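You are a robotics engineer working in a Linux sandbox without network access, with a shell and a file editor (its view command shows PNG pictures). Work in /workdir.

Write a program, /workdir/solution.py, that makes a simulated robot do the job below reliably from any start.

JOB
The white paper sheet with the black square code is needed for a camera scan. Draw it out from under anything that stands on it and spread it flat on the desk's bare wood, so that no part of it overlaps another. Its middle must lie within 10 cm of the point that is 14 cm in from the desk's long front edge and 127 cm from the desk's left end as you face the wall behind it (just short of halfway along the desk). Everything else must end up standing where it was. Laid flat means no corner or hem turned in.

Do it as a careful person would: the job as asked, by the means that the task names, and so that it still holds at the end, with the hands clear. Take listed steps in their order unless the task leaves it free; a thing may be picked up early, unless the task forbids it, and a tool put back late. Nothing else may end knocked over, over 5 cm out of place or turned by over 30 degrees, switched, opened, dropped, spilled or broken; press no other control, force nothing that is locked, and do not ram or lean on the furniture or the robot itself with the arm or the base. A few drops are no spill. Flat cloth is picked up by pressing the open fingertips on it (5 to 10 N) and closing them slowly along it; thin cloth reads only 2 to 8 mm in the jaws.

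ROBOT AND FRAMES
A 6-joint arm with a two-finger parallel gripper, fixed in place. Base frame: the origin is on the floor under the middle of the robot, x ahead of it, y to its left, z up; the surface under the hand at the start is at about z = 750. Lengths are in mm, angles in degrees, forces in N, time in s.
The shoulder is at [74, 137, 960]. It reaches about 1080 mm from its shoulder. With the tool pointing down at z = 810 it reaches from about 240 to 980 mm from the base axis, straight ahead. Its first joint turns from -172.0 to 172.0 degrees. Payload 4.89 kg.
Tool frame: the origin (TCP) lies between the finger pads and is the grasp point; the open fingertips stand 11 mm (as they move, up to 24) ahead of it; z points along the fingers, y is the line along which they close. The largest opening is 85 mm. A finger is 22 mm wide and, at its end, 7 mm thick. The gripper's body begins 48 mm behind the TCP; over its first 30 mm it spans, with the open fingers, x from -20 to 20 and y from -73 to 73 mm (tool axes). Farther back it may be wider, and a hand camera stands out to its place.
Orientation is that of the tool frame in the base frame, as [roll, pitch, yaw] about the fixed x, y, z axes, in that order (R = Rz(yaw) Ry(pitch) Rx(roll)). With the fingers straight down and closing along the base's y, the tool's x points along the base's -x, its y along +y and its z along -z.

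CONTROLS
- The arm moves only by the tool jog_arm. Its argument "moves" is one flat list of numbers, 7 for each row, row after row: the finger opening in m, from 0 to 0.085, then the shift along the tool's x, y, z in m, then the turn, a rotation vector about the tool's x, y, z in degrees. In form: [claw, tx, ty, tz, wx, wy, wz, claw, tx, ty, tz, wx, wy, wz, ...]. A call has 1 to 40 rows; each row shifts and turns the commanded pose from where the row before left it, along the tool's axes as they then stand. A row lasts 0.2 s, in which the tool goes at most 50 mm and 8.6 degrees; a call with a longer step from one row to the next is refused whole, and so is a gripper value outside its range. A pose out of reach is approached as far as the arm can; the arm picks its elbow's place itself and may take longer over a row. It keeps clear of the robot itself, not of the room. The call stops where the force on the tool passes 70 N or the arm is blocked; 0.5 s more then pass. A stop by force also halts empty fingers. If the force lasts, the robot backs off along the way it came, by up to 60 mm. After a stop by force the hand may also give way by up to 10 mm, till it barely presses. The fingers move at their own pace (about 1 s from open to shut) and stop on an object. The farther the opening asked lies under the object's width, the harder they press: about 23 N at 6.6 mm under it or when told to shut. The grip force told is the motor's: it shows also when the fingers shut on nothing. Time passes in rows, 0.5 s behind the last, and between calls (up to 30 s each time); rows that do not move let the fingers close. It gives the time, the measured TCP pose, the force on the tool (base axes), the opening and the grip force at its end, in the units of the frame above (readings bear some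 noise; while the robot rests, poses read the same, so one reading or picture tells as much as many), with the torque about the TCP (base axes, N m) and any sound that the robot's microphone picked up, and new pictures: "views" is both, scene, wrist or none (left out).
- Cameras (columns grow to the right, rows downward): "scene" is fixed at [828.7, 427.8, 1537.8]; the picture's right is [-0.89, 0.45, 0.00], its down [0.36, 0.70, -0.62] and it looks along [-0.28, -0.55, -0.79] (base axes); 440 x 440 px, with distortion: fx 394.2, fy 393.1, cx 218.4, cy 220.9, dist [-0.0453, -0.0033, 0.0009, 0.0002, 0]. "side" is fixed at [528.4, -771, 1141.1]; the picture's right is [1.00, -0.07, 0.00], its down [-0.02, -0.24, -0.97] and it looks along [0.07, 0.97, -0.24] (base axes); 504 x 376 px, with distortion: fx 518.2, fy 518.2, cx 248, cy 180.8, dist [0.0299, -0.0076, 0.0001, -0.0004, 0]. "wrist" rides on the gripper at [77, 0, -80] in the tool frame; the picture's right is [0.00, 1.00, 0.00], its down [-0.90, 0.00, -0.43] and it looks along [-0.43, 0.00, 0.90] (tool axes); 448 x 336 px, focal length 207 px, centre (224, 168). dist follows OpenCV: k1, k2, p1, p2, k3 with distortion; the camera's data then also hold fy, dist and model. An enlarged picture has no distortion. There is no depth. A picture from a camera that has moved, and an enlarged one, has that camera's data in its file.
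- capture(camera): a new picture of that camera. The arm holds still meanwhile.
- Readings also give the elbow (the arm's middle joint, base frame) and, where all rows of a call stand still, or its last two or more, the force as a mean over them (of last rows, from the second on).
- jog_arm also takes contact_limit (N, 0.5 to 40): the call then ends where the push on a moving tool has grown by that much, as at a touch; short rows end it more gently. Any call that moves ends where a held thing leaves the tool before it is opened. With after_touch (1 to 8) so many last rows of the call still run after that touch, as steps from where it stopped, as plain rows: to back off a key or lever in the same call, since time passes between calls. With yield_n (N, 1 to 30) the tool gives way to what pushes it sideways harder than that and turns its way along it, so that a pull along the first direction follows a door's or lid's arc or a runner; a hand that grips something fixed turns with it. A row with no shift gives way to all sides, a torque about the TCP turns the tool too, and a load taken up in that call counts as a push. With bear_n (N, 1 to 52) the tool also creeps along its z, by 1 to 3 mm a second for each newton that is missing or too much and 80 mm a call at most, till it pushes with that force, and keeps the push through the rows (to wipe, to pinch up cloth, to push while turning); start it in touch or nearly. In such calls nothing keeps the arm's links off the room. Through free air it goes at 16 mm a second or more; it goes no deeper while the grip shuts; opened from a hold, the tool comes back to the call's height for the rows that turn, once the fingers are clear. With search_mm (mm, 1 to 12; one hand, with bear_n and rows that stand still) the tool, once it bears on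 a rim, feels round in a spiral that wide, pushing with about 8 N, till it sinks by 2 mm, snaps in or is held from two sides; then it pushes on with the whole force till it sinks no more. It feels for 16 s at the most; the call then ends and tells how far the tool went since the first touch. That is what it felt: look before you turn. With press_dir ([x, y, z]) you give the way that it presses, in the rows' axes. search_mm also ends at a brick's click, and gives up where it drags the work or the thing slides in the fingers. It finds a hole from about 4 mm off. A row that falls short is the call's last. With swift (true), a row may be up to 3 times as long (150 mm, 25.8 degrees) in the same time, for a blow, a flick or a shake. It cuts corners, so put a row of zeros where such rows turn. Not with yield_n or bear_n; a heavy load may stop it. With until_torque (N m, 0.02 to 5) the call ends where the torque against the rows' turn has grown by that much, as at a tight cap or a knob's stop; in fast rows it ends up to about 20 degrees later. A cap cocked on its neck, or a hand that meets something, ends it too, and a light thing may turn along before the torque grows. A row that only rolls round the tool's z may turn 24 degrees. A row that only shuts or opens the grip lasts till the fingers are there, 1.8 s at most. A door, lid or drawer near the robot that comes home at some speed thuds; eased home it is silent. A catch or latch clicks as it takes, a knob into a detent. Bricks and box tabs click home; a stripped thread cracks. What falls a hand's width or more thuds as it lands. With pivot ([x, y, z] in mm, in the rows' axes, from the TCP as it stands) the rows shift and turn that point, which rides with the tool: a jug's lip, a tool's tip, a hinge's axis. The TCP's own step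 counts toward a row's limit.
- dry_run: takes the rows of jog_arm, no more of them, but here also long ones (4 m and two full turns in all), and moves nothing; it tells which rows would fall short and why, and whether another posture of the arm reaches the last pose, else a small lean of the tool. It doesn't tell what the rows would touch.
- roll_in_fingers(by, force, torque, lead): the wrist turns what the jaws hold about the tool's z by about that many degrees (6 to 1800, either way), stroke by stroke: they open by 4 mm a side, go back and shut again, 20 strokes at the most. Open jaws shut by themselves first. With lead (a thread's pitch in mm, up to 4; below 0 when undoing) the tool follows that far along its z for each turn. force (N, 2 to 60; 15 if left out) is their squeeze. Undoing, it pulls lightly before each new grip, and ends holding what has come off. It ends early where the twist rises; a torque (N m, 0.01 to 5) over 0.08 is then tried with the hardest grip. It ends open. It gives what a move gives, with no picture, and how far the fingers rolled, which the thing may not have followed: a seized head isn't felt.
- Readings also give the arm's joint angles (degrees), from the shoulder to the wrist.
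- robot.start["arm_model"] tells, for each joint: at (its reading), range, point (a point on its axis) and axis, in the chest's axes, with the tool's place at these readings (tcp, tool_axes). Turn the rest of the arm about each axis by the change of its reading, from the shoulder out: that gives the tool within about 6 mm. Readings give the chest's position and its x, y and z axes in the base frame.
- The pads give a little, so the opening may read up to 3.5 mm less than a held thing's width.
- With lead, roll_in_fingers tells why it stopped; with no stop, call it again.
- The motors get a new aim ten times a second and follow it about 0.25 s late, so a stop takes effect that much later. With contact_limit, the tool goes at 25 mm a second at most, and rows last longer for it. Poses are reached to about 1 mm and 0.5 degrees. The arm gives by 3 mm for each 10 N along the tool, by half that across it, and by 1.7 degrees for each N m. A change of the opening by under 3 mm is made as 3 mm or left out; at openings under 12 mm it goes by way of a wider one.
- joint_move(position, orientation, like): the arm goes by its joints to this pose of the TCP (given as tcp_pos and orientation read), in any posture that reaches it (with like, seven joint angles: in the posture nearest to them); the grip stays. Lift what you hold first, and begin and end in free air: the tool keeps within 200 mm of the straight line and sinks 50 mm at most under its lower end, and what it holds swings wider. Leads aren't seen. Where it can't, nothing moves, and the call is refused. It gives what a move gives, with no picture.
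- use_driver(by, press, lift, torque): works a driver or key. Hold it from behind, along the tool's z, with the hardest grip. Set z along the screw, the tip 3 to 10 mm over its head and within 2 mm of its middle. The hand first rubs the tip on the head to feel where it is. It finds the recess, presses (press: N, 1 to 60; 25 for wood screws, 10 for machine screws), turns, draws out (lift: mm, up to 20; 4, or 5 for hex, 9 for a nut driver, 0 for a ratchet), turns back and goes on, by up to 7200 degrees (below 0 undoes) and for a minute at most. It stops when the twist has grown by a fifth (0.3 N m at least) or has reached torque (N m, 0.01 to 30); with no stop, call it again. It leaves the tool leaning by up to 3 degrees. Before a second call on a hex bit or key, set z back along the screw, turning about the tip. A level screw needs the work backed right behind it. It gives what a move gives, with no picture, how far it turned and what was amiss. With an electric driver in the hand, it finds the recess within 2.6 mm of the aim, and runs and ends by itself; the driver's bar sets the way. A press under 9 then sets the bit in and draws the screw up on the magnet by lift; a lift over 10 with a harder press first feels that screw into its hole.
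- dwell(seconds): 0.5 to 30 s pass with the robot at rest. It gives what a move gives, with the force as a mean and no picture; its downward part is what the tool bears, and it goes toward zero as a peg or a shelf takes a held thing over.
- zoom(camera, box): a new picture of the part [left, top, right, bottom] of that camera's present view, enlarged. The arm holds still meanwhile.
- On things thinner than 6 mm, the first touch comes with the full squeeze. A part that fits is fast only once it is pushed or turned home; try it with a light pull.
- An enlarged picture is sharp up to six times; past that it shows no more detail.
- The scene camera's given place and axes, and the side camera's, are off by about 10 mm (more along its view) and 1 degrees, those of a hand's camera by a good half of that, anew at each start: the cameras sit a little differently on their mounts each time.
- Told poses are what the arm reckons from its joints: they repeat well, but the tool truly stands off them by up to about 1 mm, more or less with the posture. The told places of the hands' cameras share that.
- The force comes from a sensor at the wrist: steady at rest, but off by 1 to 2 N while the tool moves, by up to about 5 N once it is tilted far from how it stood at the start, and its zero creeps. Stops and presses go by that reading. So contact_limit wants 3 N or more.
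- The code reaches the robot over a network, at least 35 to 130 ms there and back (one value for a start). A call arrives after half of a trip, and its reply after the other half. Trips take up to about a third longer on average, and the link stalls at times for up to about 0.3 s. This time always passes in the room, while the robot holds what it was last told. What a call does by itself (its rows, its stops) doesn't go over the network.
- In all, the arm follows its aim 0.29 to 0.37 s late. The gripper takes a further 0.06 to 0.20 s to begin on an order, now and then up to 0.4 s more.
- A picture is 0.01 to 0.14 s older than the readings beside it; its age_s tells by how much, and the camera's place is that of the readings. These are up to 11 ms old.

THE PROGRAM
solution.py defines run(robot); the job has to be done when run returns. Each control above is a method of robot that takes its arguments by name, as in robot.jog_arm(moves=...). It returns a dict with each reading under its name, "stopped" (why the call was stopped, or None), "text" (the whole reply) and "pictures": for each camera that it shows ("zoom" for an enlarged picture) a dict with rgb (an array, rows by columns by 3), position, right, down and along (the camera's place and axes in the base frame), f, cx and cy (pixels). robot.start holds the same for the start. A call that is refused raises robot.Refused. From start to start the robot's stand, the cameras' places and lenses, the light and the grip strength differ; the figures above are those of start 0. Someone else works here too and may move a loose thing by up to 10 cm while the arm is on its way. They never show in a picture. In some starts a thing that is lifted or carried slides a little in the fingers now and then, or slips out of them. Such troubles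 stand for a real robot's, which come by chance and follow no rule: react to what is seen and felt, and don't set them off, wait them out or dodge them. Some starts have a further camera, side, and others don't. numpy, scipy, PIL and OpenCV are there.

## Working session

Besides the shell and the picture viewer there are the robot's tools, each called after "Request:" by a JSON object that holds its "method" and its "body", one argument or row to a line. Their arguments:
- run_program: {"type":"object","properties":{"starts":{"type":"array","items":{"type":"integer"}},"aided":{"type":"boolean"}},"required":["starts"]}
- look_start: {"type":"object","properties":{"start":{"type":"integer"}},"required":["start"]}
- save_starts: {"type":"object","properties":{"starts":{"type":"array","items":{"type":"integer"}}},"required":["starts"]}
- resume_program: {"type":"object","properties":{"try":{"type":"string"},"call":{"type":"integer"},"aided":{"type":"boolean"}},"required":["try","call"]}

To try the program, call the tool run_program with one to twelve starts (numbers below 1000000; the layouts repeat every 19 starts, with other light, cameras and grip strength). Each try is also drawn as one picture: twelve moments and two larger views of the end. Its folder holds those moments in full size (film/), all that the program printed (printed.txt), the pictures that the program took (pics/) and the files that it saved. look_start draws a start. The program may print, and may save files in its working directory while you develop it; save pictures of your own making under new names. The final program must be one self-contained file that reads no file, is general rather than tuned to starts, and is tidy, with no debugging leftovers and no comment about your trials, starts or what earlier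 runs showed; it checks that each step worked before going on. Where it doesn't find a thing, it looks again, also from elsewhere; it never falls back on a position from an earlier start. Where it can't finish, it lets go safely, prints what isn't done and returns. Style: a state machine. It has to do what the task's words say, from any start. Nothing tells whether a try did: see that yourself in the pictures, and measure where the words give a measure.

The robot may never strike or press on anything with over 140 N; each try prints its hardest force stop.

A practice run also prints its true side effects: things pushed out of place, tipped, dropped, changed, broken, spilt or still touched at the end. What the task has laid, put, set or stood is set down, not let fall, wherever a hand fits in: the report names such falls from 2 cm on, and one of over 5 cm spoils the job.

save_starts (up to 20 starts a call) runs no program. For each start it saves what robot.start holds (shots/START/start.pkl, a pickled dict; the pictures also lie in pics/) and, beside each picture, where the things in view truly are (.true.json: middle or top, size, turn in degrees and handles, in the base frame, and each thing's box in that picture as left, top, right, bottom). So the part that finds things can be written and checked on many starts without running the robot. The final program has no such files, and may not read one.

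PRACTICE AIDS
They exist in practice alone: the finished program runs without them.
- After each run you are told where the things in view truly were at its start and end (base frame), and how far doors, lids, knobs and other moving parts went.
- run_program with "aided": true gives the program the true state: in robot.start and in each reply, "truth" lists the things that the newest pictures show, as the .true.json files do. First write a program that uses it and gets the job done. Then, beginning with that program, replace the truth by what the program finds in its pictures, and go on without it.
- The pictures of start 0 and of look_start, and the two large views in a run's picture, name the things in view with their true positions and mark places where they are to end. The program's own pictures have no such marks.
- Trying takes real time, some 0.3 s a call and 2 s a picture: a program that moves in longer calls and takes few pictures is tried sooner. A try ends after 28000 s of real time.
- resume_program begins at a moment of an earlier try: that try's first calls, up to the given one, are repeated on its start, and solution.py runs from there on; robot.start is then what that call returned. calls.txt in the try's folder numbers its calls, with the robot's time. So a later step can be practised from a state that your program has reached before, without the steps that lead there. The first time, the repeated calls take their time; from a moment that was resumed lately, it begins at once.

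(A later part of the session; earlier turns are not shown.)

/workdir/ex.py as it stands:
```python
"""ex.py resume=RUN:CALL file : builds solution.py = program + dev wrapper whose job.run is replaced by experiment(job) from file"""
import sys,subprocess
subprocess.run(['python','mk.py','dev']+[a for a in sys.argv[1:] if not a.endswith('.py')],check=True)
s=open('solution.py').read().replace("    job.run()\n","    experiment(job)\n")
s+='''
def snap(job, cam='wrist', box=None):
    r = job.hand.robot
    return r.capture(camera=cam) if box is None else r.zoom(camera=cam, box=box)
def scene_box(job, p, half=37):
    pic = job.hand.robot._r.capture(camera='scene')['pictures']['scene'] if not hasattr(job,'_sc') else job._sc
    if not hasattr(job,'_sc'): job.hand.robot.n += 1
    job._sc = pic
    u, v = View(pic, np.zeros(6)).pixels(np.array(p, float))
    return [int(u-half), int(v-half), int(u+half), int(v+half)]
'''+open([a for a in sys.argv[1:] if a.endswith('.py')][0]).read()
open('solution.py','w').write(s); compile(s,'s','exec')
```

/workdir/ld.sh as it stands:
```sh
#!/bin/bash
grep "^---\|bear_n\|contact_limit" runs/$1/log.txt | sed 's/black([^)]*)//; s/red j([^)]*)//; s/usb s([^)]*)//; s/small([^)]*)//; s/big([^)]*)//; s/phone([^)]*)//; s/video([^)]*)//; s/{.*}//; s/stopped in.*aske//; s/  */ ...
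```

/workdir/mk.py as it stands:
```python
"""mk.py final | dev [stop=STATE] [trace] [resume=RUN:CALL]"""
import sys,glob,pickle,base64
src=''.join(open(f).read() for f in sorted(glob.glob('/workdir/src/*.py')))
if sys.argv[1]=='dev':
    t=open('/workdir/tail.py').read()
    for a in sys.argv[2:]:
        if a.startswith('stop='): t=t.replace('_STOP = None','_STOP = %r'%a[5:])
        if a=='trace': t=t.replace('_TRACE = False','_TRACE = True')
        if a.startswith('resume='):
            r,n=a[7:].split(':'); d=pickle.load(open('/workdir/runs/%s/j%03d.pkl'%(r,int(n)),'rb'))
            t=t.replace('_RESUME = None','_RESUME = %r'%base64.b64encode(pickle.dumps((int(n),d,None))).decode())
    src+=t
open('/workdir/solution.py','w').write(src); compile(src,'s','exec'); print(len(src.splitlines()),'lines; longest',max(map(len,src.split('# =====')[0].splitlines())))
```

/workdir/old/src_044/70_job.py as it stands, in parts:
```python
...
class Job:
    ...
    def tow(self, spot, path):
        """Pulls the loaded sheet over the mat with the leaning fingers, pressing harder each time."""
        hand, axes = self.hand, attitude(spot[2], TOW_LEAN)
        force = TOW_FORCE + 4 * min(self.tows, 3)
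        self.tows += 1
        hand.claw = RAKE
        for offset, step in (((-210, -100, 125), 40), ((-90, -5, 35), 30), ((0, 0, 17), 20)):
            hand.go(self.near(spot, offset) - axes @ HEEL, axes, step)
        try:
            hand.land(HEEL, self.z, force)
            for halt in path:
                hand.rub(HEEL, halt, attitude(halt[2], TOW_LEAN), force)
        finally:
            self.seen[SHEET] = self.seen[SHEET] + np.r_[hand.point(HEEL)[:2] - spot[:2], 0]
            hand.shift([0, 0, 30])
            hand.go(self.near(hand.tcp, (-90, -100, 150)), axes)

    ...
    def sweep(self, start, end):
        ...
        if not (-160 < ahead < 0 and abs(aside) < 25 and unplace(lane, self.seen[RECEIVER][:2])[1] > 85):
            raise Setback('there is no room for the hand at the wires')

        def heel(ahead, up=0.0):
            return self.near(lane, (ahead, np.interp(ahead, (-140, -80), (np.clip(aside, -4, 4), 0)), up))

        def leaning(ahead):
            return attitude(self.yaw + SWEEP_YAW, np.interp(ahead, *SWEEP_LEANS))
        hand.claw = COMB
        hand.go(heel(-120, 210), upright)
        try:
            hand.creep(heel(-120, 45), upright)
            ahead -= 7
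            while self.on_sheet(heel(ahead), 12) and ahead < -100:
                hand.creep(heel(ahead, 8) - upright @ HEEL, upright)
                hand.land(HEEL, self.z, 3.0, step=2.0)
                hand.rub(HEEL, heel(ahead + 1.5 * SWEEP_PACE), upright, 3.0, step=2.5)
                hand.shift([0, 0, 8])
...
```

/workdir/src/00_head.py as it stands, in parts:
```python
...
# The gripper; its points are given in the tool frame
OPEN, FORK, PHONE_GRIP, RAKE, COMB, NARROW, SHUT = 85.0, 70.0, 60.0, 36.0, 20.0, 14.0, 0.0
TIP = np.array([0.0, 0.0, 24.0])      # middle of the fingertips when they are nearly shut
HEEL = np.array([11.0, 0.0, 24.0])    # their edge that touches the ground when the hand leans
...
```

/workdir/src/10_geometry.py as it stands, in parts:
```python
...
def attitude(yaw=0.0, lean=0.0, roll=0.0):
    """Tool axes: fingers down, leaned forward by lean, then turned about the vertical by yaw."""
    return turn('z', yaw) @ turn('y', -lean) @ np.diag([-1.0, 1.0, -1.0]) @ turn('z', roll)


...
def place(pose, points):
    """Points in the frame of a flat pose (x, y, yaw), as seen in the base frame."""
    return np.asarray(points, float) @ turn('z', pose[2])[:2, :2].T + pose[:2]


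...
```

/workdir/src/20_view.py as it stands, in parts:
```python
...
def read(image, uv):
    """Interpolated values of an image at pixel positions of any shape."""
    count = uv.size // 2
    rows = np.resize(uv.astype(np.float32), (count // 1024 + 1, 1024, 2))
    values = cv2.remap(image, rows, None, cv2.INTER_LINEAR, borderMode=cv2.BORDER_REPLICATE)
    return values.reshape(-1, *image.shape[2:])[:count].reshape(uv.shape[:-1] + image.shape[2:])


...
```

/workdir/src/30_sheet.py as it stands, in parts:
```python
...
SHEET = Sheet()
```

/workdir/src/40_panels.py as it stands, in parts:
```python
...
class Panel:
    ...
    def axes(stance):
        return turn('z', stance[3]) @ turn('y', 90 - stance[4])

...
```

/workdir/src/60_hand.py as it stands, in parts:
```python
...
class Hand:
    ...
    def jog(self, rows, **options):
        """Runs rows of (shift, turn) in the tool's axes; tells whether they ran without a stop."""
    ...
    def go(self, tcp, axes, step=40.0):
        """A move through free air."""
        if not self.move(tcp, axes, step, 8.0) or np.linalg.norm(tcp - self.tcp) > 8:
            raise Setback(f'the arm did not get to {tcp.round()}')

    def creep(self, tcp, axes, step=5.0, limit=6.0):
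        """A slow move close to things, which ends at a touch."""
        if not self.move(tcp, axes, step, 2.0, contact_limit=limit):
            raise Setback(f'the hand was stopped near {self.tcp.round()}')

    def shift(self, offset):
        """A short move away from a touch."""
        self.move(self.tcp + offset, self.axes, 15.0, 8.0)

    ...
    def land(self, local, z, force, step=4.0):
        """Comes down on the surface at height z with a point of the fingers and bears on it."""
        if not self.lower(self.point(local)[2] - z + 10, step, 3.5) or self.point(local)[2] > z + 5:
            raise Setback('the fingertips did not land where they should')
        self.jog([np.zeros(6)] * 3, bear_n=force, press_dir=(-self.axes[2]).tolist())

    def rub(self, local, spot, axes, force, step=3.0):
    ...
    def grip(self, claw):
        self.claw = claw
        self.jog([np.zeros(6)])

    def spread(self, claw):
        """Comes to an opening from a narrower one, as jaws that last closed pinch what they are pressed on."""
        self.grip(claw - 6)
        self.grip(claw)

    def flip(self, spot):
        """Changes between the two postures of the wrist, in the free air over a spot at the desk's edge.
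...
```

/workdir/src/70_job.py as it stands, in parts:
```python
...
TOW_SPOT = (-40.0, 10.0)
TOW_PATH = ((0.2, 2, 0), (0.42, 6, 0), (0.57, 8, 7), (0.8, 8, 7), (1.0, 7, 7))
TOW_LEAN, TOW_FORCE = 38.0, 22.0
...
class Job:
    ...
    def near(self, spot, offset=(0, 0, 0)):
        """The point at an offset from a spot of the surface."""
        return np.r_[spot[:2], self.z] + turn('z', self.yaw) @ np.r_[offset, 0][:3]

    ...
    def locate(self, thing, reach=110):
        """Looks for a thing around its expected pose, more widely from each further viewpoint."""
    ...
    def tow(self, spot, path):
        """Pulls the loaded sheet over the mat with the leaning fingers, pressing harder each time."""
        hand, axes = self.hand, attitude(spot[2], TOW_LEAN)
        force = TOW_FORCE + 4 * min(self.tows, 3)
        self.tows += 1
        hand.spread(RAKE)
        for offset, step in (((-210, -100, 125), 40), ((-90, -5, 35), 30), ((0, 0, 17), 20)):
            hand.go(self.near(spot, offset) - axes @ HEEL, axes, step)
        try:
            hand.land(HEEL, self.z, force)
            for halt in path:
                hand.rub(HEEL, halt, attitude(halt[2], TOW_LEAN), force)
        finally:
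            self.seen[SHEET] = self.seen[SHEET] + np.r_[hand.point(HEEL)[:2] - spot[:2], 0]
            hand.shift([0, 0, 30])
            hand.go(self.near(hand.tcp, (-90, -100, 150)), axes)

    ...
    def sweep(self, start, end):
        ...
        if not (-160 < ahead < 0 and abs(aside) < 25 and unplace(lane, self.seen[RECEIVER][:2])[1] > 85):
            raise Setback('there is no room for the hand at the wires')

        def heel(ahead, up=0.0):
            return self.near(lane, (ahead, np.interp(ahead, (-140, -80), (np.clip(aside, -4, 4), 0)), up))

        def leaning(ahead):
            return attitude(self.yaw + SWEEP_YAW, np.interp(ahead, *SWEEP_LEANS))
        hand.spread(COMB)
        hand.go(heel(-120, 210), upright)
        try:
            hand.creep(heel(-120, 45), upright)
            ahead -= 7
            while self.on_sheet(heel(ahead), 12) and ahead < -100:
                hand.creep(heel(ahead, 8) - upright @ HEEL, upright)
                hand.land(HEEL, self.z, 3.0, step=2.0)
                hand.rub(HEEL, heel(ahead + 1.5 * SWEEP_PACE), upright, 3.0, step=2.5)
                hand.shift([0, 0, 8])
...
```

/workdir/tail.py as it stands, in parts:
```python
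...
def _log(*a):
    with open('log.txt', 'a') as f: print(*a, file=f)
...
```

```bash
cd /workdir && r=$(ls -t runs | head -1); ./ld.sh $r; grep -c "held thing" runs/$r/log.txt
```

```text
--- (0,0)
 76 119.3 [892.8,178.2,778.9] F [0.8,-0.8,0.4] op 30.4 0.1 sheet(917,62,-22.6 top754 c0=753) 
 77 120.6 [892.8,178.2,778.7] F [-0.5,-1.0,7.1] op 30.4 0.3 sheet(917,62,-22.6 top754 c0=753) 
 78 122.5 [893.3,178.3,778.0] F [-1.7,-0.4,13.7] op 33.2 1.2 sheet(917,62,-22.6 top754 c0=753) 
 79 124.5 [893.2,178.5,777.7] F [-0.9,-0.2,19.3] op 36.8 2.6 sheet(917,62,-22.6 top756 c0=753) 
 80 126.4 [893.2,178.5,777.8] F [-1.0,-0.4,24.1] op 35.6 2.9 sheet(917,63,-22.7 top758 c0=753) 
--- (1,-2)
 85 132.2 [893.5,177.3,778.8] F [0.5,-0.5,0.2] op 30.0 0.1 sheet(917,62,-22.6 top753 c0=753) 
 86 133.5 [893.4,177.3,778.6] F [-0.8,-1.0,8.0] op 30.0 0.2 sheet(917,62,-22.6 top753 c0=753) 
 87 134.7 [894.1,177.3,778.2] F [-1.9,-1.1,12.7] op 34.0 0.8 sheet(917,62,-22.6 top753 c0=753) 
 88 136.6 [894.5,177.3,776.8] F [-1.1,-0.8,20.5] op 40.4 3.7 sheet(917,62,-22.6 top754 c0=753) 
 89 138.4 [893.8,177.4,777.6] F [-0.9,-0.5,24.0] op 35.6 3.3 sheet(917,62,-22.6 top754 c0=753) 
--- (-1,2)
 94 144.2 [891.6,181.5,778.7] F [0.4,-0.4,-0.2] op 30.4 0.1 sheet(917,62,-22.6 top753 c0=753) 
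 95 145.5 [891.6,181.5,778.4] F [-0.4,-0.8,7.1] op 30.4 0.1 sheet(917,62,-22.6 top753 c0=753) 
 96 146.8 [891.9,181.8,778.2] F [-1.4,-0.5,13.4] op 34.0 0.5 sheet(917,62,-22.6 top754 c0=753) 
 97 148.6 [891.9,181.9,777.7] F [-1.7,0.1,21.5] op 36.4 2.7 sheet(917,62,-22.7 top754 c0=753) 
 98 151.1 [892.2,182.1,776.2] F [0.7,-1.0,22.5] op 40.4 3.4 sheet(918,62,-22.8 top755 c0=753) 
--- (2,1)
103 156.9 [894.8,179.8,778.9] F [-0.1,-0.5,0.4] op 30.0 0.1 sheet(918,62,-22.8 top754 c0=753) 
104 158.2 [894.6,179.8,778.6] F [-0.6,-0.6,6.9] op 30.0 0.1 sheet(918,62,-22.8 top753 c0=753) 
105 159.4 [895.1,180.3,778.0] F [-1.2,-0.2,12.6] op 34.0 1.1 sheet(918,62,-22.7 top754 c0=753) 
106 161.4 [895.1,180.0,777.2] F [-0.9,-0.3,20.8] op 38.0 3.6 sheet(918,62,-22.8 top754 c0=753) 
107 163.3 [895.1,180.1,777.2] F [-1.2,-0.5,23.9] op 38.0 3.3 sheet(918,62,-22.7 top754 c0=753) 
--- (-2,-1)
112 169.2 [890.9,177.2,779.0] F [-0.1,-1.0,0.4] op 30.4 0.0 sheet(918,62,-22.7 top753 c0=753) 
113 170.5 [890.8,177.2,778.6] F [-0.8,-1.2,8.2] op 30.8 0.5 sheet(918,62,-22.7 top753 c0=753) 
114 172.3 [891.0,177.4,778.5] F [-2.3,-1.6,14.0] op 30.8 1.6 sheet(918,62,-22.7 top753 c0=753) 
115 174.4 [891.2,177.4,777.6] F [0.1,0.1,19.9] op 37.2 1.9 sheet(918,62,-22.7 top754 c0=753) 
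116 176.2 [891.2,177.6,777.4] F [-0.4,-0.2,24.5] op 38.0 3.2 sheet(918,62,-22.6 top754 c0=753) 
--- (0,0)
121 182.2 [891.8,179.0,778.8] F [0.4,-0.8,0.8] op 30.4 0.0 sheet(918,62,-22.6 top753 c0=753) 
122 183.5 [891.7,179.0,778.6] F [-0.3,-0.9,7.2] op 30.4 0.2 sheet(918,62,-22.6 top753 c0=753) 
123 185.4 [891.9,179.4,778.2] F [-2.0,-0.6,14.0] op 33.2 1.2 sheet(918,62,-22.6 top753 c0=753) 
124 187.2 [892.1,179.1,777.2] F [-0.9,-0.6,19.3] op 37.6 2.5 sheet(918,62,-22.6 top753 c0=753) 
125 189.1 [892.1,179.1,777.0] F [-1.0,-0.6,23.8] op 38.0 3.5 sheet(918,62,-22.6 top753 c0=753) 
5
```

```bash
cd /workdir && python - <<'P'
def sub(f,a,b):
    s=open(f).read(); assert s.count(a)==1,(f,a,s.count(a)); open(f,'w').write(s.replace(a,b))
J='src/70_job.py'; H='src/60_hand.py'
sub(H,"""    def spread(self, claw):
        \"\"\"Comes to an opening from a narrower one, as jaws that last closed pinch what they are pressed on.\"\"\"
        self.grip(claw - 6)
        self.grip(claw)

""","")
sub(H,"""        self.jog([np.zeros(6)] * 3, bear_n=force, press_dir=(-self.axes[2]).tolist())
""","""        self.bear(force)

    def bear(self, force):
        self.jog([np.zeros(6)] * 3, bear_n=force, press_dir=(-self.axes[2]).tolist())
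""")
sub(J,"hand.spread(RAKE)\n","hand.claw = RAKE\n")
sub(J,"hand.spread(COMB)\n","hand.claw = COMB\n")
sub(J,"""            hand.land(HEEL, self.z, force)
            for halt in path:
""","""            # The fingers spread as the load grows; forced open by it, they would snap back and crease the paper.
            hand.land(HEEL, self.z, 7.0)
            hand.claw += SPREAD
            hand.bear(13.0)
            hand.claw += SPREAD
            for halt in path:
""")
sub('src/00_head.py',"85.0, 70.0, 60.0, 36.0, 20.0, 14.0, 0.0\n","85.0, 70.0, 60.0, 30.0, 20.0, 14.0, 0.0\nSPREAD = 3.5                          # a little over the least change of the opening that the jaws make\n")
P
python mk.py dev trace stop=FIND_WIRES resume=046_start9:66; cat tw2.sh
```

```text
1315 lines; longest 113
#!/bin/bash
python - "$@" <<'P'
import sys,re
for run in sys.argv[1:]:
    print('##',run)
    for l in open(f'/workdir/runs/{run}/log.txt'):
        if ('bear_n' in l or 'zoom' in l):
            m=re.match(r'\s*(\d+) \S+ jog \[(.*?)\] \[.*?\] F \[(.*?)\]',l); s=re.search(r'sheet\((.*?)\)',l); v=re.search(r'video\((.*?) t',l); u=re.search(r'usb s\((.*?) t',l)
            if m:
                p=[float(x) for x in m.group(2).split(',')]; f=[float(x) for x in m.group(3).split(',')]
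                print(m.group(1),'%.0f,%.0f F%.0f,%.0f,%.0f'%(p[0],p[1],*f),s and s.group(1),v and v.group(1))
            elif s: print('   see',s.group(1),'usb',u and u.group(1),*re.findall(r'(?:big|small)\(.*?\)',l))
P
```

Request:
{"method": "resume_program", "body": {
  "try": "046_start9",
  "call": 66,
  "aided": true
}}

```text
start 9: the program ran to its end; ended at 152 s after 29 calls; force stops 0; side effects: phone was pushed out of place; picture: runs/051_start9/film.png
truly, at the start (base frame, mm): marker sheet middle [917.0, 63.0, 753.0], its own corners [[877.0, 240.0, 753.0], [763.0, -34.0, 753.0], [957.0, -115.0, 753.0], [1071.0, 159.0, 754.0]], 100% lying open; desk front strip top [600.0, -320.0, 750.0], turned -90.0 degrees; propeller nut middle [659.0, 397.0, 907.0], turned -90.0 degrees; aisle side heavy motor middle [659.0, 397.0, 860.0], turned to -0.0 degrees (shut 0.0, open 360.0); usb stick middle [844.0, 294.0, 758.0], turned -4.0 degrees
truly, at the end (base frame, mm): marker sheet middle [783.0, 69.0, 752.0], its own corners [[751.0, 248.0, 752.0], [625.0, -21.0, 750.0], [815.0, -110.0, 753.0], [941.0, 159.0, 753.0]], 100% lying open; desk front strip top [600.0, -320.0, 750.0], turned -90.0 degrees; inner whip aerial middle [831.0, 135.0, 875.0], turned to -0.1 degrees (shut 0.0, open 75.0); receiver power button middle [809.0, 116.0, 825.0], slid to -0.0 (shut 0.0, open 1.0); receiver search button middle [804.0, 116.0, 811.0], slid to -0.0 (shut 0.0, open 1.0); receiver band button middle [800.0, 116.0, 798.0], slid to -0.0 (shut 0.0, open 1.0); receiver channel button middle [796.0, 116.0, 784.0], slid to -0.0 (shut 0.0, open 1.0); outer whip aerial middle [834.0, 212.0, 877.0], turned to -0.1 degrees (shut 0.0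, open 75.0); receiver record button middle [792.0, 116.0, 771.0], slid to -0.0 (shut 0.0, open 1.0); lock nut middle [856.0, -106.0, 877.0], turned -90.0 degrees; aisle side propeller middle [850.0, -90.0, 870.0], turned -90.0 degrees; video receiver middle [810.0, 177.0, 793.0], turned -92.0 degrees; aisle side small motor middle [856.0, -106.0, 857.0], turned to -0.0 degrees (shut 0.0, open 360.0); receiver stand middle [850.0, 176.0, 770.0], turned to 58.0 degrees (shut 0.0, open 58.0); aisle side heavy motor middle [658.0, 397.0, 860.0], turned to 0.0 degrees (shut 0.0, open 360.0); phone middle [704.0, -282.0, 825.0], turned -93.0 degrees
truly, parts that move: aisle side heavy motor turns from 0 (shut) to 360 (open) degrees: -0 at the start, -0 to -0 on the way, 0 at the end; phone stand turns from 0 (shut) to 44 (open) degrees: 43.8 at the start, 43.8 to 43.8 on the way, 43.8 at the end; aisle side small motor turns from 0 (shut) to 360 (open) degrees: 0 at the start, 0 to 0 on the way, -0 at the end; outer small motor turns from 0 (shut) to 360 (open) degrees: -0 at the start, -0 to -0 on the way, -0 at the end; battery strap turns from 0 (shut) to 150 (open) degrees: -0 at the start, -0 to -0 on the way, -0 at the end; inner whip aerial turns from 0 (shut) to 75 (open) degrees: -0 at the start, -0.1 to -0 on the way, -0.1 at the end; outer whip aerial turns from 0 (shut) to 75 (open) degrees: -0 at the start, -0.1 to -0 on the way, -0.1 at the end; inner heavy motor turns from 0 (shut) to 360 (open) degrees: -0 at the start, -0 to -0 on the way, 0 at the end
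Done: the sheet lies flat in its place and the other things are back where they were.
```

```bash
cd /workdir && r=$(ls -t runs | head -1); ./ld.sh $r; grep -c "held thing" runs/$r/log.txt; python mk.py dev trace stop=FIND_WIRES resume=046_start2:66
```

```text
 75 118.7 [892.9,178.7,778.8] F [0.2,-0.6,0.6] op 30.4 0.2 sheet(917,62,-22.6 top754 c0=753) 
 76 120.0 [892.8,178.7,778.5] F [-0.5,-0.7,7.1] op 30.4 0.9 sheet(917,62,-22.6 top754 c0=753) 
 77 121.2 [893.1,178.5,777.9] F [-1.6,-0.5,11.7] op 34.4 0.3 sheet(917,62,-22.6 top754 c0=753) 
 78 123.5 [876.0,180.2,777.1] F [15.5,-1.9,20.2] op 36.4 0.0 sheet(902,63,-22.2 top759 c0=757) 
 79 126.4 [843.1,183.4,777.6] F [11.6,-2.6,20.3] op 36.8 0.5 sheet(868,66,-21.7 top755 c0=755) 
 80 128.4 [827.9,185.8,777.6] F [11.2,-2.3,23.4] op 37.2 1.2 sheet(866,71,-15.8 top756 c0=756) 
 81 130.8 [800.9,186.6,777.9] F [11.5,-1.3,22.0] op 36.8 0.4 sheet(839,72,-15.6 top754 c0=753) 
 82 133.1 [777.8,184.8,777.8] F [11.5,0.1,22.8] op 36.8 0.9 sheet(815,71,-16.1 top753 c0=753) 
 89 144.2 [742.7,107.1,774.4] F [0.1,0.1,0.8] op 0.0 16.4 sheet(812,70,-16.5 top754 c0=753) 
 90 145.5 [742.8,107.1,774.2] F [-3.1,0.0,11.4] op 0.0 16.6 sheet(812,70,-16.5 top754 c0=753) 
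 91 147.6 [720.3,115.2,774.6] F [3.1,-1.8,11.6] op 0.0 17.0 sheet(784,69,-25.0 top754 c0=753) 
0
1315 lines; longest 113
```

Request:
{"method": "resume_program", "body": {
  "try": "046_start2",
  "call": 66,
  "aided": true
}}

```text
start 2: the program ran to its end; ended at 147 s after 29 calls; force stops 0; side effects: phone was pushed out of place; picture: runs/052_start2/film.png
truly, at the start (base frame, mm): marker sheet middle [917.0, 13.0, 753.0], its own corners [[877.0, 190.0, 753.0], [763.0, -84.0, 753.0], [957.0, -165.0, 753.0], [1071.0, 110.0, 754.0]], 100% lying open; desk front strip top [600.0, -370.0, 750.0], turned -90.0 degrees
truly, at the end (base frame, mm): marker sheet middle [784.0, 17.0, 752.0], its own corners [[753.0, 196.0, 753.0], [625.0, -72.0, 750.0], [815.0, -163.0, 753.0], [943.0, 105.0, 753.0]], 100% lying open; desk front strip top [600.0, -370.0, 750.0], turned -90.0 degrees; inner whip aerial middle [833.0, 82.0, 875.0], turned to -0.1 degrees (shut 0.0, open 75.0); receiver power button middle [810.0, 63.0, 825.0], slid to -0.0 (shut 0.0, open 1.0); receiver search button middle [806.0, 63.0, 811.0], slid to -0.0 (shut 0.0, open 1.0); receiver band button middle [801.0, 63.0, 798.0], slid to -0.0 (shut 0.0, open 1.0); receiver channel button middle [797.0, 64.0, 784.0], slid to -0.0 (shut 0.0, open 1.0); outer whip aerial middle [836.0, 159.0, 877.0], turned to -0.1 degrees (shut 0.0, open 75.0); receiver record button middle [793.0, 64.0, 771.0], slid to -0.0 (shut 0.0, open 1.0); lock nut middle [856.0, -156.0, 877.0], turned -90.0 degrees; aisle side propeller middle [850.0, -140.0, 870.0], turned -90.0 degrees; video receiver middle [811.0, 125.0, 793.0], turned -92.0 degrees; aisle side small motor middle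 [856.0, -156.0, 857.0], turned to -0.0 degrees (shut 0.0, open 360.0); phone middle [706.0, -328.0, 825.0], turned -92.0 degrees; aisle side heavy motor middle [658.0, 348.0, 860.0], turned to 0.0 degrees (shut 0.0, open 360.0); black jumper wire middle [877.0, 25.0, 754.0]
truly, parts that move: aisle side small motor turns from 0 (shut) to 360 (open) degrees: 0 at the start, 0 to 0 on the way, -0 at the end; battery strap turns from 0 (shut) to 150 (open) degrees: -0 at the start, -0 to -0 on the way, -0 at the end; outer small motor turns from 0 (shut) to 360 (open) degrees: -0 at the start, -0 to -0 on the way, -0 at the end; inner whip aerial turns from 0 (shut) to 75 (open) degrees: -0 at the start, -0.1 to -0 on the way, -0.1 at the end; outer whip aerial turns from 0 (shut) to 75 (open) degrees: -0 at the start, -0.1 to -0 on the way, -0.1 at the end; inner heavy motor turns from 0 (shut) to 360 (open) degrees: -0 at the start, -0 to -0 on the way, 0 at the end; inner small motor turns from 0 (shut) to 360 (open) degrees: 0 at the start, 0 to 0 on the way, 0 at the end; aisle side heavy motor turns from 0 (shut) to 360 (open) degrees: -0 at the start, -0 to -0 on the way, 0 at the end
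Done: the sheet lies flat in its place and the other things are back where they were.
```

```bash
cd /workdir && r=$(ls -t runs | head -1); ./ld.sh $r; grep -c "held thing" runs/$r/log.txt; grep -B3 -A6 "=== call 2 " runs/046_start1/log.txt | cut -c1-200; grep -n "joi" runs/046_start1/log.txt | cut -c1-120
```

```text
 75 115.0 [896.0,128.3,779.5] F [0.9,2.1,1.2] op 30.4 0.1 sheet(917,13,-22.6 top754 c0=753) 
 76 116.2 [896.0,128.4,779.2] F [-0.3,2.0,7.8] op 30.4 0.0 sheet(917,13,-22.6 top754 c0=753) 
 77 117.4 [896.1,128.1,779.0] F [-1.0,1.7,13.2] op 34.0 0.7 sheet(917,13,-22.6 top754 c0=753) 
 78 119.9 [876.1,130.2,778.2] F [15.8,0.9,22.9] op 37.6 0.2 sheet(898,12,-22.4 top758 c0=757) 
 79 122.7 [844.4,134.4,778.3] F [10.7,-0.3,20.3] op 37.6 1.1 sheet(866,17,-22.2 top762 c0=753) 
 80 124.5 [828.4,136.0,778.5] F [11.4,0.0,21.4] op 37.2 1.0 sheet(860,20,-17.8 top754 c0=754) 
 81 127.0 [801.8,137.2,778.6] F [10.9,1.1,20.6] op 37.2 1.1 sheet(830,22,-19.4 top764 c0=753) 
 82 129.2 [780.0,135.9,778.4] F [11.3,1.1,22.0] op 37.2 1.3 sheet(807,20,-20.3 top754 c0=753) 
 89 139.5 [728.2,59.5,775.2] F [-0.4,0.7,0.4] op 0.0 31.2 sheet(804,19,-20.3 top754 c0=753) 
 90 140.7 [728.4,59.5,775.1] F [-3.5,1.1,11.5] op 0.0 31.2 sheet(804,19,-20.2 top755 c0=753) 
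 91 142.6 [711.4,64.2,775.1] F [2.4,-2.1,11.7] op 0.0 31.1 sheet(784,16,-25.5 top754 c0=753) 
0
  1 2.3 jog [470.0, -49.3, 1099.9] [-179.9, 12.0, -180.0] F [-0.1, -0.3, 0.3] op 85.2 0.1    
  2 capture sheet(917,-37,-22.6 top754 c0=753)
    -> CALIBRATE {'sheet': [928.2, -43.7, -22.0]}
=== call 2 CALIBRATE
  3 4.0 jog [490.9, -186.9, 1049.3] [179.7, -0.1, -179.8] F [0.3, 0.5, 0.0] op 85.2 0.1    
  4 7.6 joi [631.5, -187.2, 999.9] [-180.0, -60.2, 0.2] F [-1.1, -1.2, 3.1] op 85.2 0.0    
  5 zoom sheet(917,-37,-22.6 top754 c0=753) small(857,-206) phone(930,-76,828 y-3 t77)
  6 8.5 jog [631.4, -186.0, 1000.0] [179.8, -59.7, -0.1] F [-1.2, -1.3, 3.1] op 85.2 0.1    
    -> CALIBRATE {'sheet': [928.2, -43.7, -22.0]}
=== call 6 CALIBRATE
7:  4 7.6 joi [631.5, -187.2, 999.9] [-180.0, -60.2, 0.2] F [-1.1, -1.2, 3.1] op 85.2 0.0    
14:  9 13.1 joi [483.6, -206.3, 1058.4] [179.7, 0.2, 179.9] F [0.1, 0.3, -0.7] op 85.2 0.0    
47: 33 48.8 joi [612.4, -200.7, 1011.0] [179.8, -59.9, 0.2] F [-1.1, -1.7, 3.2] op 85.2 0.0    
100: 70 108.7 joi [472.0, -200.6, 1060.8] [180.0, 0.0, -179.8] F [0.0, 0.3, -0.3] op 85.2 0.1    
259:195 329.0 joi [612.0, -200.8, 1011.3] [-179.7, -60.2, 0.0] F [-0.5, -1.1, 3.0] op 85.2 0.0    
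337:251 414.0 joi [472.7, -200.7, 1060.7] [179.9, 0.0, 179.7] F [0.4, 0.2, -0.3] op 85.2 0.1    
```

```bash
cd /workdir && sed -i 's/(0.57, 8, 7), (0.8, 8, 7), (1.0, 7, 7))/(0.57, 8, 8), (0.8, 8, 8), (1.0, 7, 7))/' src/70_job.py && cat > e1.py <<'P'
def experiment(job):
    hand = job.hand; sheet = job.locate(SHEET)
    for local, f in (((-85, 85), 10), ((-85, 100), 20), ((-65, 110), 20), ((-90, 135), 15), ((-40, 130), 20), ((-95, 70), 30)):
        _log('---', local)
        spot = place(sheet, local); hand.claw = SHUT
        hand.go(job.near(spot, (0, 0, 70)), attitude(0)); hand.go(job.near(spot, (0, 0, 40)), attitude(0), step=20)
        hand.land(TIP, job.z, f)
        hand.shift([0, 0, 50]); hand.creep(hand.tcp + [0, 0, 20], hand.axes)
    job.locate(SHEET)
P
python ex.py trace resume=046_start9:191 e1.py
```

```text
1315 lines; longest 113
```

Request:
{"method": "resume_program", "body": {
  "try": "046_start9",
  "call": 191,
  "aided": true
}}

```text
start 9: the program ran to its end; ended at 378 s after 41 calls; force stops 0; side effects: phone was pushed out of place; picture: runs/053_start9/film.png
truly, at the start (base frame, mm): marker sheet middle [917.0, 63.0, 753.0], its own corners [[877.0, 240.0, 753.0], [763.0, -34.0, 753.0], [957.0, -115.0, 753.0], [1071.0, 159.0, 754.0]], 100% lying open; desk front strip top [600.0, -320.0, 750.0], turned -90.0 degrees; propeller nut middle [659.0, 397.0, 907.0], turned -90.0 degrees; aisle side heavy motor middle [659.0, 397.0, 860.0], turned to -0.0 degrees (shut 0.0, open 360.0); usb stick middle [844.0, 294.0, 758.0], turned -4.0 degrees
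truly, at the end (base frame, mm): marker sheet middle [613.0, -37.0, 751.0], its own corners [[507.0, 108.0, 765.0], [512.0, -188.0, 750.0], [722.0, -182.0, 750.0], [714.0, 115.0, 750.0]], 100% lying open; desk front strip top [600.0, -320.0, 750.0], turned -90.0 degrees; phone middle [704.0, -282.0, 825.0], turned -93.0 degrees
truly, parts that move: aisle side heavy motor turns from 0 (shut) to 360 (open) degrees: -0 at the start, -0 to -0 on the way, -0 at the end; phone stand turns from 0 (shut) to 44 (open) degrees: 43.8 at the start, 43.8 to 43.8 on the way, 43.8 at the end; aisle side small motor turns from 0 (shut) to 360 (open) degrees: 0 at the start, 0 to 0 on the way, -0 at the end; outer small motor turns from 0 (shut) to 360 (open) degrees: -0 at the start, -0 to -0 on the way, -0 at the end; battery strap turns from 0 (shut) to 150 (open) degrees: -0 at the start, -0 to -0 on the way, -0 at the end; inner whip aerial turns from 0 (shut) to 75 (open) degrees: -0 at the start, -0.2 to -0 on the way, -0.2 at the end; outer whip aerial turns from 0 (shut) to 75 (open) degrees: -0 at the start, -0.2 to -0 on the way, -0.2 at the end; inner heavy motor turns from 0 (shut) to 360 (open) degrees: -0 at the start, -0 to -0 on the way, -0 at the end
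```

```bash
cd /workdir && r=$(ls -t runs | head -1); ./ld.sh $r | grep -v "F \[.*,1[0-9]\.[0-9]\]\|F \[.*,[23][0-9]\.[0-9]\]" | sed 's/.*sheet/sheet/' | tr '\n' ' '
```

```text
--- (-85,85) sheet(612,-37,1.0 top764 c0=758)  sheet(612,-37,0.9 top772 c0=771)  --- (-85,100) sheet(612,-36,1.4 top765 c0=760)  sheet(613,-37,1.2 top765 c0=760)  sheet(613,-37,1.3 top772 c0=771)  --- (-65,110) sheet(612,-37,1.4 top765 c0=762)  sheet(613,-38,1.1 top772 c0=771)  --- (-90,135) sheet(613,-37,1.3 top758 c0=750)  sheet(613,-38,1.1 top774 c0=772)  --- (-40,130) sheet(613,-37,1.3 top760 c0=751)  sheet(614,-37,1.0 top766 c0=765)  --- (-95,70) sheet(614,-37,1.4 top762 c0=757)  sheet(614,-37,1.3 top766 c0=765)  
```

```bash
cd /workdir && ls && wc -l src/*.py && cat src/00_head.py src/10_geometry.py src/20_view.py src/25_desk.py
```

```text
body.py
cal19.pkl
cal19b.pkl
cs.py
dev.py
e1.py
ex.py
exp.py
last.sh
ld.sh
lg.sh
lib.py
mk.py
mk.sh
mont.py
old
pics
runs
rv.sh
shots
show.py
sm.sh
sm2.sh
solution.py
src
start0
t1.py
t10.py
t11.py
t12.py
t13.py
t14.py
t15.py
t16.py
t2.py
t20.py
t21.py
t22.py
t23.py
t24.py
t25.py
t26.py
t27.py
t28.py
t3.py
t4.py
t5.py
t6.py
t7.py
t8.py
t9.py
tail.py
te.sh
tile.py
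tl.py
tow_e.py
tri.py
tw.sh
tw2.sh
   37 src/00_head.py
   50 src/10_geometry.py
  124 src/20_view.py
   31 src/25_desk.py
   76 src/30_sheet.py
  109 src/40_panels.py
   73 src/45_wires.py
  161 src/60_hand.py
  577 src/70_job.py
 1238 total
"""Draws the code sheet out from under the things on it and lays it flat on the desk's bare wood.

The phone is lifted aside. The sheet is then towed to the edge of the mat by the pressing fingertips, with
the receiver and the wires riding on it. These are slid back to where they were, the sheet is slid to
its place and the phone is stood back. Lengths are in mm, angles in degrees, forces in N; a flat pose
is (x, y, yaw), and offsets are (ahead, left, up) for someone who faces the desk.
"""
from collections import Counter
from enum import Enum

import cv2
import numpy as np
from scipy.interpolate import CubicHermiteSpline
from scipy.optimize import least_squares
from scipy.spatial.transform import Rotation

# The job
GOAL_FROM_FRONT = 140.0
GOAL_FROM_LEFT = 1270.0
EDGE_MARGIN = 20.0                    # the sheet is laid this much further from the desk's edge

# The things
TABLE_HEIGHT = 750.0
SHEET_HALF = np.array([105.0, 148.5])
CODE_HALF = 45.0
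WIRE_THICKNESS = 1.5
RECEIVER_DEPTH = 58.0                 # from its middle to the foot of its stand
RECEIVER_FEET = np.r_[np.linspace((-12, -70), (-12, 70), 15), np.linspace((58, -25), (58, 25), 6)]

# The gripper; its points are given in the tool frame
OPEN, FORK, PHONE_GRIP, RAKE, COMB, NARROW, SHUT = 85.0, 70.0, 60.0, 30.0, 20.0, 14.0, 0.0
SPREAD = 3.5                          # a little over the least change of the opening that the jaws make
TIP = np.array([0.0, 0.0, 24.0])      # middle of the fingertips when they are nearly shut
HEEL = np.array([11.0, 0.0, 24.0])    # their edge that touches the ground when the hand leans
TOE = np.array([-11.0, 0.0, 17.5])    # their opposite edge when they are spread to a fork


# ------------------------------------------------------------------ geometry

def turn(axis, degrees):
    return Rotation.from_euler(axis, degrees, degrees=True).as_matrix()


def attitude(yaw=0.0, lean=0.0, roll=0.0):
    """Tool axes: fingers down, leaned forward by lean, then turned about the vertical by yaw."""
    return turn('z', yaw) @ turn('y', -lean) @ np.diag([-1.0, 1.0, -1.0]) @ turn('z', roll)


def wrap(degrees, period=360.0):
    return (degrees + period / 2) % period - period / 2


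def place(pose, points):
    """Points in the frame of a flat pose (x, y, yaw), as seen in the base frame."""
    return np.asarray(points, float) @ turn('z', pose[2])[:2, :2].T + pose[:2]


def unplace(pose, points):
    """Points of the base frame, as seen in the frame of a flat pose."""
    return (np.asarray(points, float) - pose[:2]) @ turn('z', pose[2])[:2, :2]


def carried(before, after, pose):
    """Where a pose ends up when it rides on something that goes from before to after."""
    return np.r_[place(after, unplace(before, pose[:2])), pose[2] + after[2] - before[2]]


def apart(a, b):
    """Distance and angle between two flat poses."""
    return np.linalg.norm(a[:2] - b[:2]), abs(wrap(a[2] - b[2]))


def at_height(points, z):
    points = np.asarray(points, float)
    return np.concatenate([points, np.full(points.shape[:-1] + (1,), z)], -1)


def fit_line(along, across, tolerance):
    """Slope, offset and support of the line across = slope * along + offset that most points keep to."""
    first, second = np.triu_indices(len(along), max(1, len(along) // 5))
    slopes = (across[second] - across[first]) / (along[second] - along[first])
    offsets = across[first] - slopes * along[first]
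    near = abs(slopes[:, None] * along + offsets[:, None] - across) < tolerance
    best = near[near.sum(1).argmax()]
    return (*np.polyfit(along[best], across[best], 1), best.sum())


# ------------------------------------------------------------------ pictures

class View:
    """A picture of the hand camera; mount is the shift and turn from its told to its true pose."""

    def __init__(self, picture, mount):
        self.rgb = picture['rgb'].astype(np.float32)
        self.told_eye = np.array(picture['position'], float)
        self.told_axes = np.c_[picture['right'], picture['down'], picture['along']]
        self.focal = np.array([picture['f'], picture.get('fy', picture['f'])])
        self.centre = np.array([picture['cx'], picture['cy']]) - 0.5
        self.remount(mount)

    def remount(self, mount):
        self.eye = self.told_eye + self.told_axes @ mount[:3]
        self.axes = self.told_axes @ Rotation.from_rotvec(mount[3:6], degrees=True).as_matrix()

    def pixels(self, points):
        local = (np.asarray(points, float) - self.eye) @ self.axes
        return self.centre + self.focal * local[..., :2] / np.maximum(local[..., 2:], 1.0)

    def on_plane(self, pixels, z):
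        rays = at_height((pixels - self.centre) / self.focal, 1.0) @ self.axes.T
        return (self.eye + rays * (z - self.eye[2]) / rays[..., 2:])[..., :2]

    def shows(self, points):
        uv = self.pixels(points)
        return ((uv > 1) & (uv < np.array(self.rgb.shape[1::-1]) - 2)).all(-1)

    def sample(self, points, image=None):
        """The picture (or an image made from it) at these points in space."""
        return read(self.rgb if image is None else image, self.pixels(points))


def read(image, uv):
    """Interpolated values of an image at pixel positions of any shape."""
    count = uv.size // 2
    rows = np.resize(uv.astype(np.float32), (count // 1024 + 1, 1024, 2))
    values = cv2.remap(image, rows, None, cv2.INTER_LINEAR, borderMode=cv2.BORDER_REPLICATE)
    return values.reshape(-1, *image.shape[2:])[:count].reshape(uv.shape[:-1] + image.shape[2:])


def grid(middle, half_x, half_y, step):
    """Flat points around middle; x grows down the rows and y along the columns."""
    xs = np.arange(-half_x, half_x + step / 2, step) + middle[0]
    ys = np.arange(-half_y, half_y + step / 2, step) + middle[1]
    return np.stack(np.meshgrid(xs, ys, indexing='ij'), -1)


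def blur(image, sigma):
    return cv2.GaussianBlur(image, (0, 0), sigma)


def redness(rgb):
    return np.log((rgb[..., 0] + 5) / (rgb[..., 1] + 5))


def whiteness(rgb):
    return np.log(rgb.min(-1) + 20)


def peak(profiles):
    """Sub-sample place and height of the highest value along the last axis."""
    index = profiles[..., 1:-1].argmax(-1)[..., None] + 1
    left, top, right = (np.take_along_axis(profiles, index + k, -1)[..., 0] for k in (-1, 0, 1))
    nudge = 0.5 * (right - left) / np.maximum(2 * top - left - right, 1e-9)
    return index[..., 0] + np.clip(nudge, -1, 1), top


# ------------------------------------------------------------------ camera calibration

def match_ground(views, middle, z, reach):
    """Pixel pairs that show the same spot of the mat or the sheet in two of the views."""
    half = 10
    spots = at_height(grid(middle, 150, 220, 1.0), z)
    tops, usable = [], []
    for view in views:
        rgb = view.sample(spots)
        wood = (redness(blur(rgb, 2)) > 0.25) & (rgb[..., 1] > 1.2 * rgb[..., 2])
        tops.append(blur(np.log(rgb.mean(-1) + 30), 1.0))
        usable.append(cv2.erode((view.shows(spots) & ~wood).astype(np.uint8), np.ones((2 * half + 1,) * 2)))
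    matches = []
    for a, b in zip(*np.triu_indices(len(views), 1)):
        mask = usable[a] & usable[b]
        edge = half + reach
        mask[:edge], mask[-edge:], mask[:, :edge], mask[:, -edge:] = 0, 0, 0, 0
        corners = cv2.goodFeaturesToTrack(tops[a], 250, 0.003, 9, mask=mask, blockSize=7)
        here, there = [], []
        for c, r in [] if corners is None else corners[:, 0].astype(int):
            scores = cv2.matchTemplate(tops[b][r - edge:r + edge + 1, c - edge:c + edge + 1],
                                       tops[a][r - half:r + half + 1, c - half:c + half + 1],
                                       cv2.TM_CCOEFF_NORMED)
            row, column = np.unravel_index(scores.argmax(), scores.shape)
            if scores[row, column] > 0.85 and 0 < min(row, column) and max(row, column) < 2 * reach:
                here.append(spots[r, c])
                there.append(spots[r, c] + [peak(scores[:, column])[0] - reach, peak(scores[row])[0] - reach, 0])
        if here:
            matches.append((views[a], views[a].pixels(here), views[b], views[b].pixels(there)))
    return matches


def find_mount(views, middle, z):
    """The camera's mounting error and the mat's height that make the views agree, or None."""
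    def misfit(values):
        for view in views:
            view.remount(values)
        return np.concatenate([a.on_plane(here, values[6]) - b.on_plane(there, values[6])
                               for a, here, b, there in matches])

    values = np.r_[np.zeros(6), z]
    for view in views:
        view.remount(values)
    for reach, scale in ((24, 4.0), (8, 1.0), (4, 0.5)):
        matches = match_ground(views, middle, values[6], reach)
        if len(matches) < len(views):
            return None
        values = least_squares(lambda v: np.r_[misfit(v).ravel(), v[:3] / 10, v[3:6]],
                               values, loss='cauchy', f_scale=scale).x
        errors = np.linalg.norm(misfit(values), axis=1)
    if (errors < 1.5).sum() < 80 or np.median(errors) > 1.5:
        return None
    return values[:6], values[6]


# ------------------------------------------------------------------ the desk

def tint(rgb):
    return np.log((rgb[..., :2] + 5) / (rgb[..., 1:] + 5))


def is_wood(view, points, wood):
    """Which of these points in space the view shows in the tint of the desk's wood."""
    rgb = view.sample(points, blur(view.rgb, 1.0))
    return view.shows(points) & (rgb[..., 0] > 45) & (abs(tint(rgb) - wood) < [0.13, 0.22]).all(-1)


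def find_wood_end(view, wood, start, length, half_width, z):
    """Pose of the straight border at which the wood ends when going ahead from the pose start, or None."""
    step = 3.0
    local = grid((length / 2, 0), length / 2, half_width, step)[:, ::3]
    points = at_height(place(start, local), z)
    mask = is_wood(view, points, wood).astype(np.uint8)
    for operation in (cv2.MORPH_CLOSE, cv2.MORPH_OPEN):
        mask = cv2.morphologyEx(mask, operation, np.ones((7, 1)))
    last = len(mask) - 1 - mask[::-1].argmax(0)
    strips = np.flatnonzero(mask.any(0) & (last < len(mask) - 6))
    strips = strips[view.shows(points[last[strips] + 6, strips])]
    if len(strips) < 0.4 * mask.shape[1]:
        return None
    slope, offset, support = fit_line(local[0, strips, 1], (last[strips] + 0.5) * step, 1.5 * step)
    if support < 0.35 * mask.shape[1]:
        return None
    return np.r_[place(start, (offset, 0)), start[2] - np.degrees(np.arctan(slope))]
```

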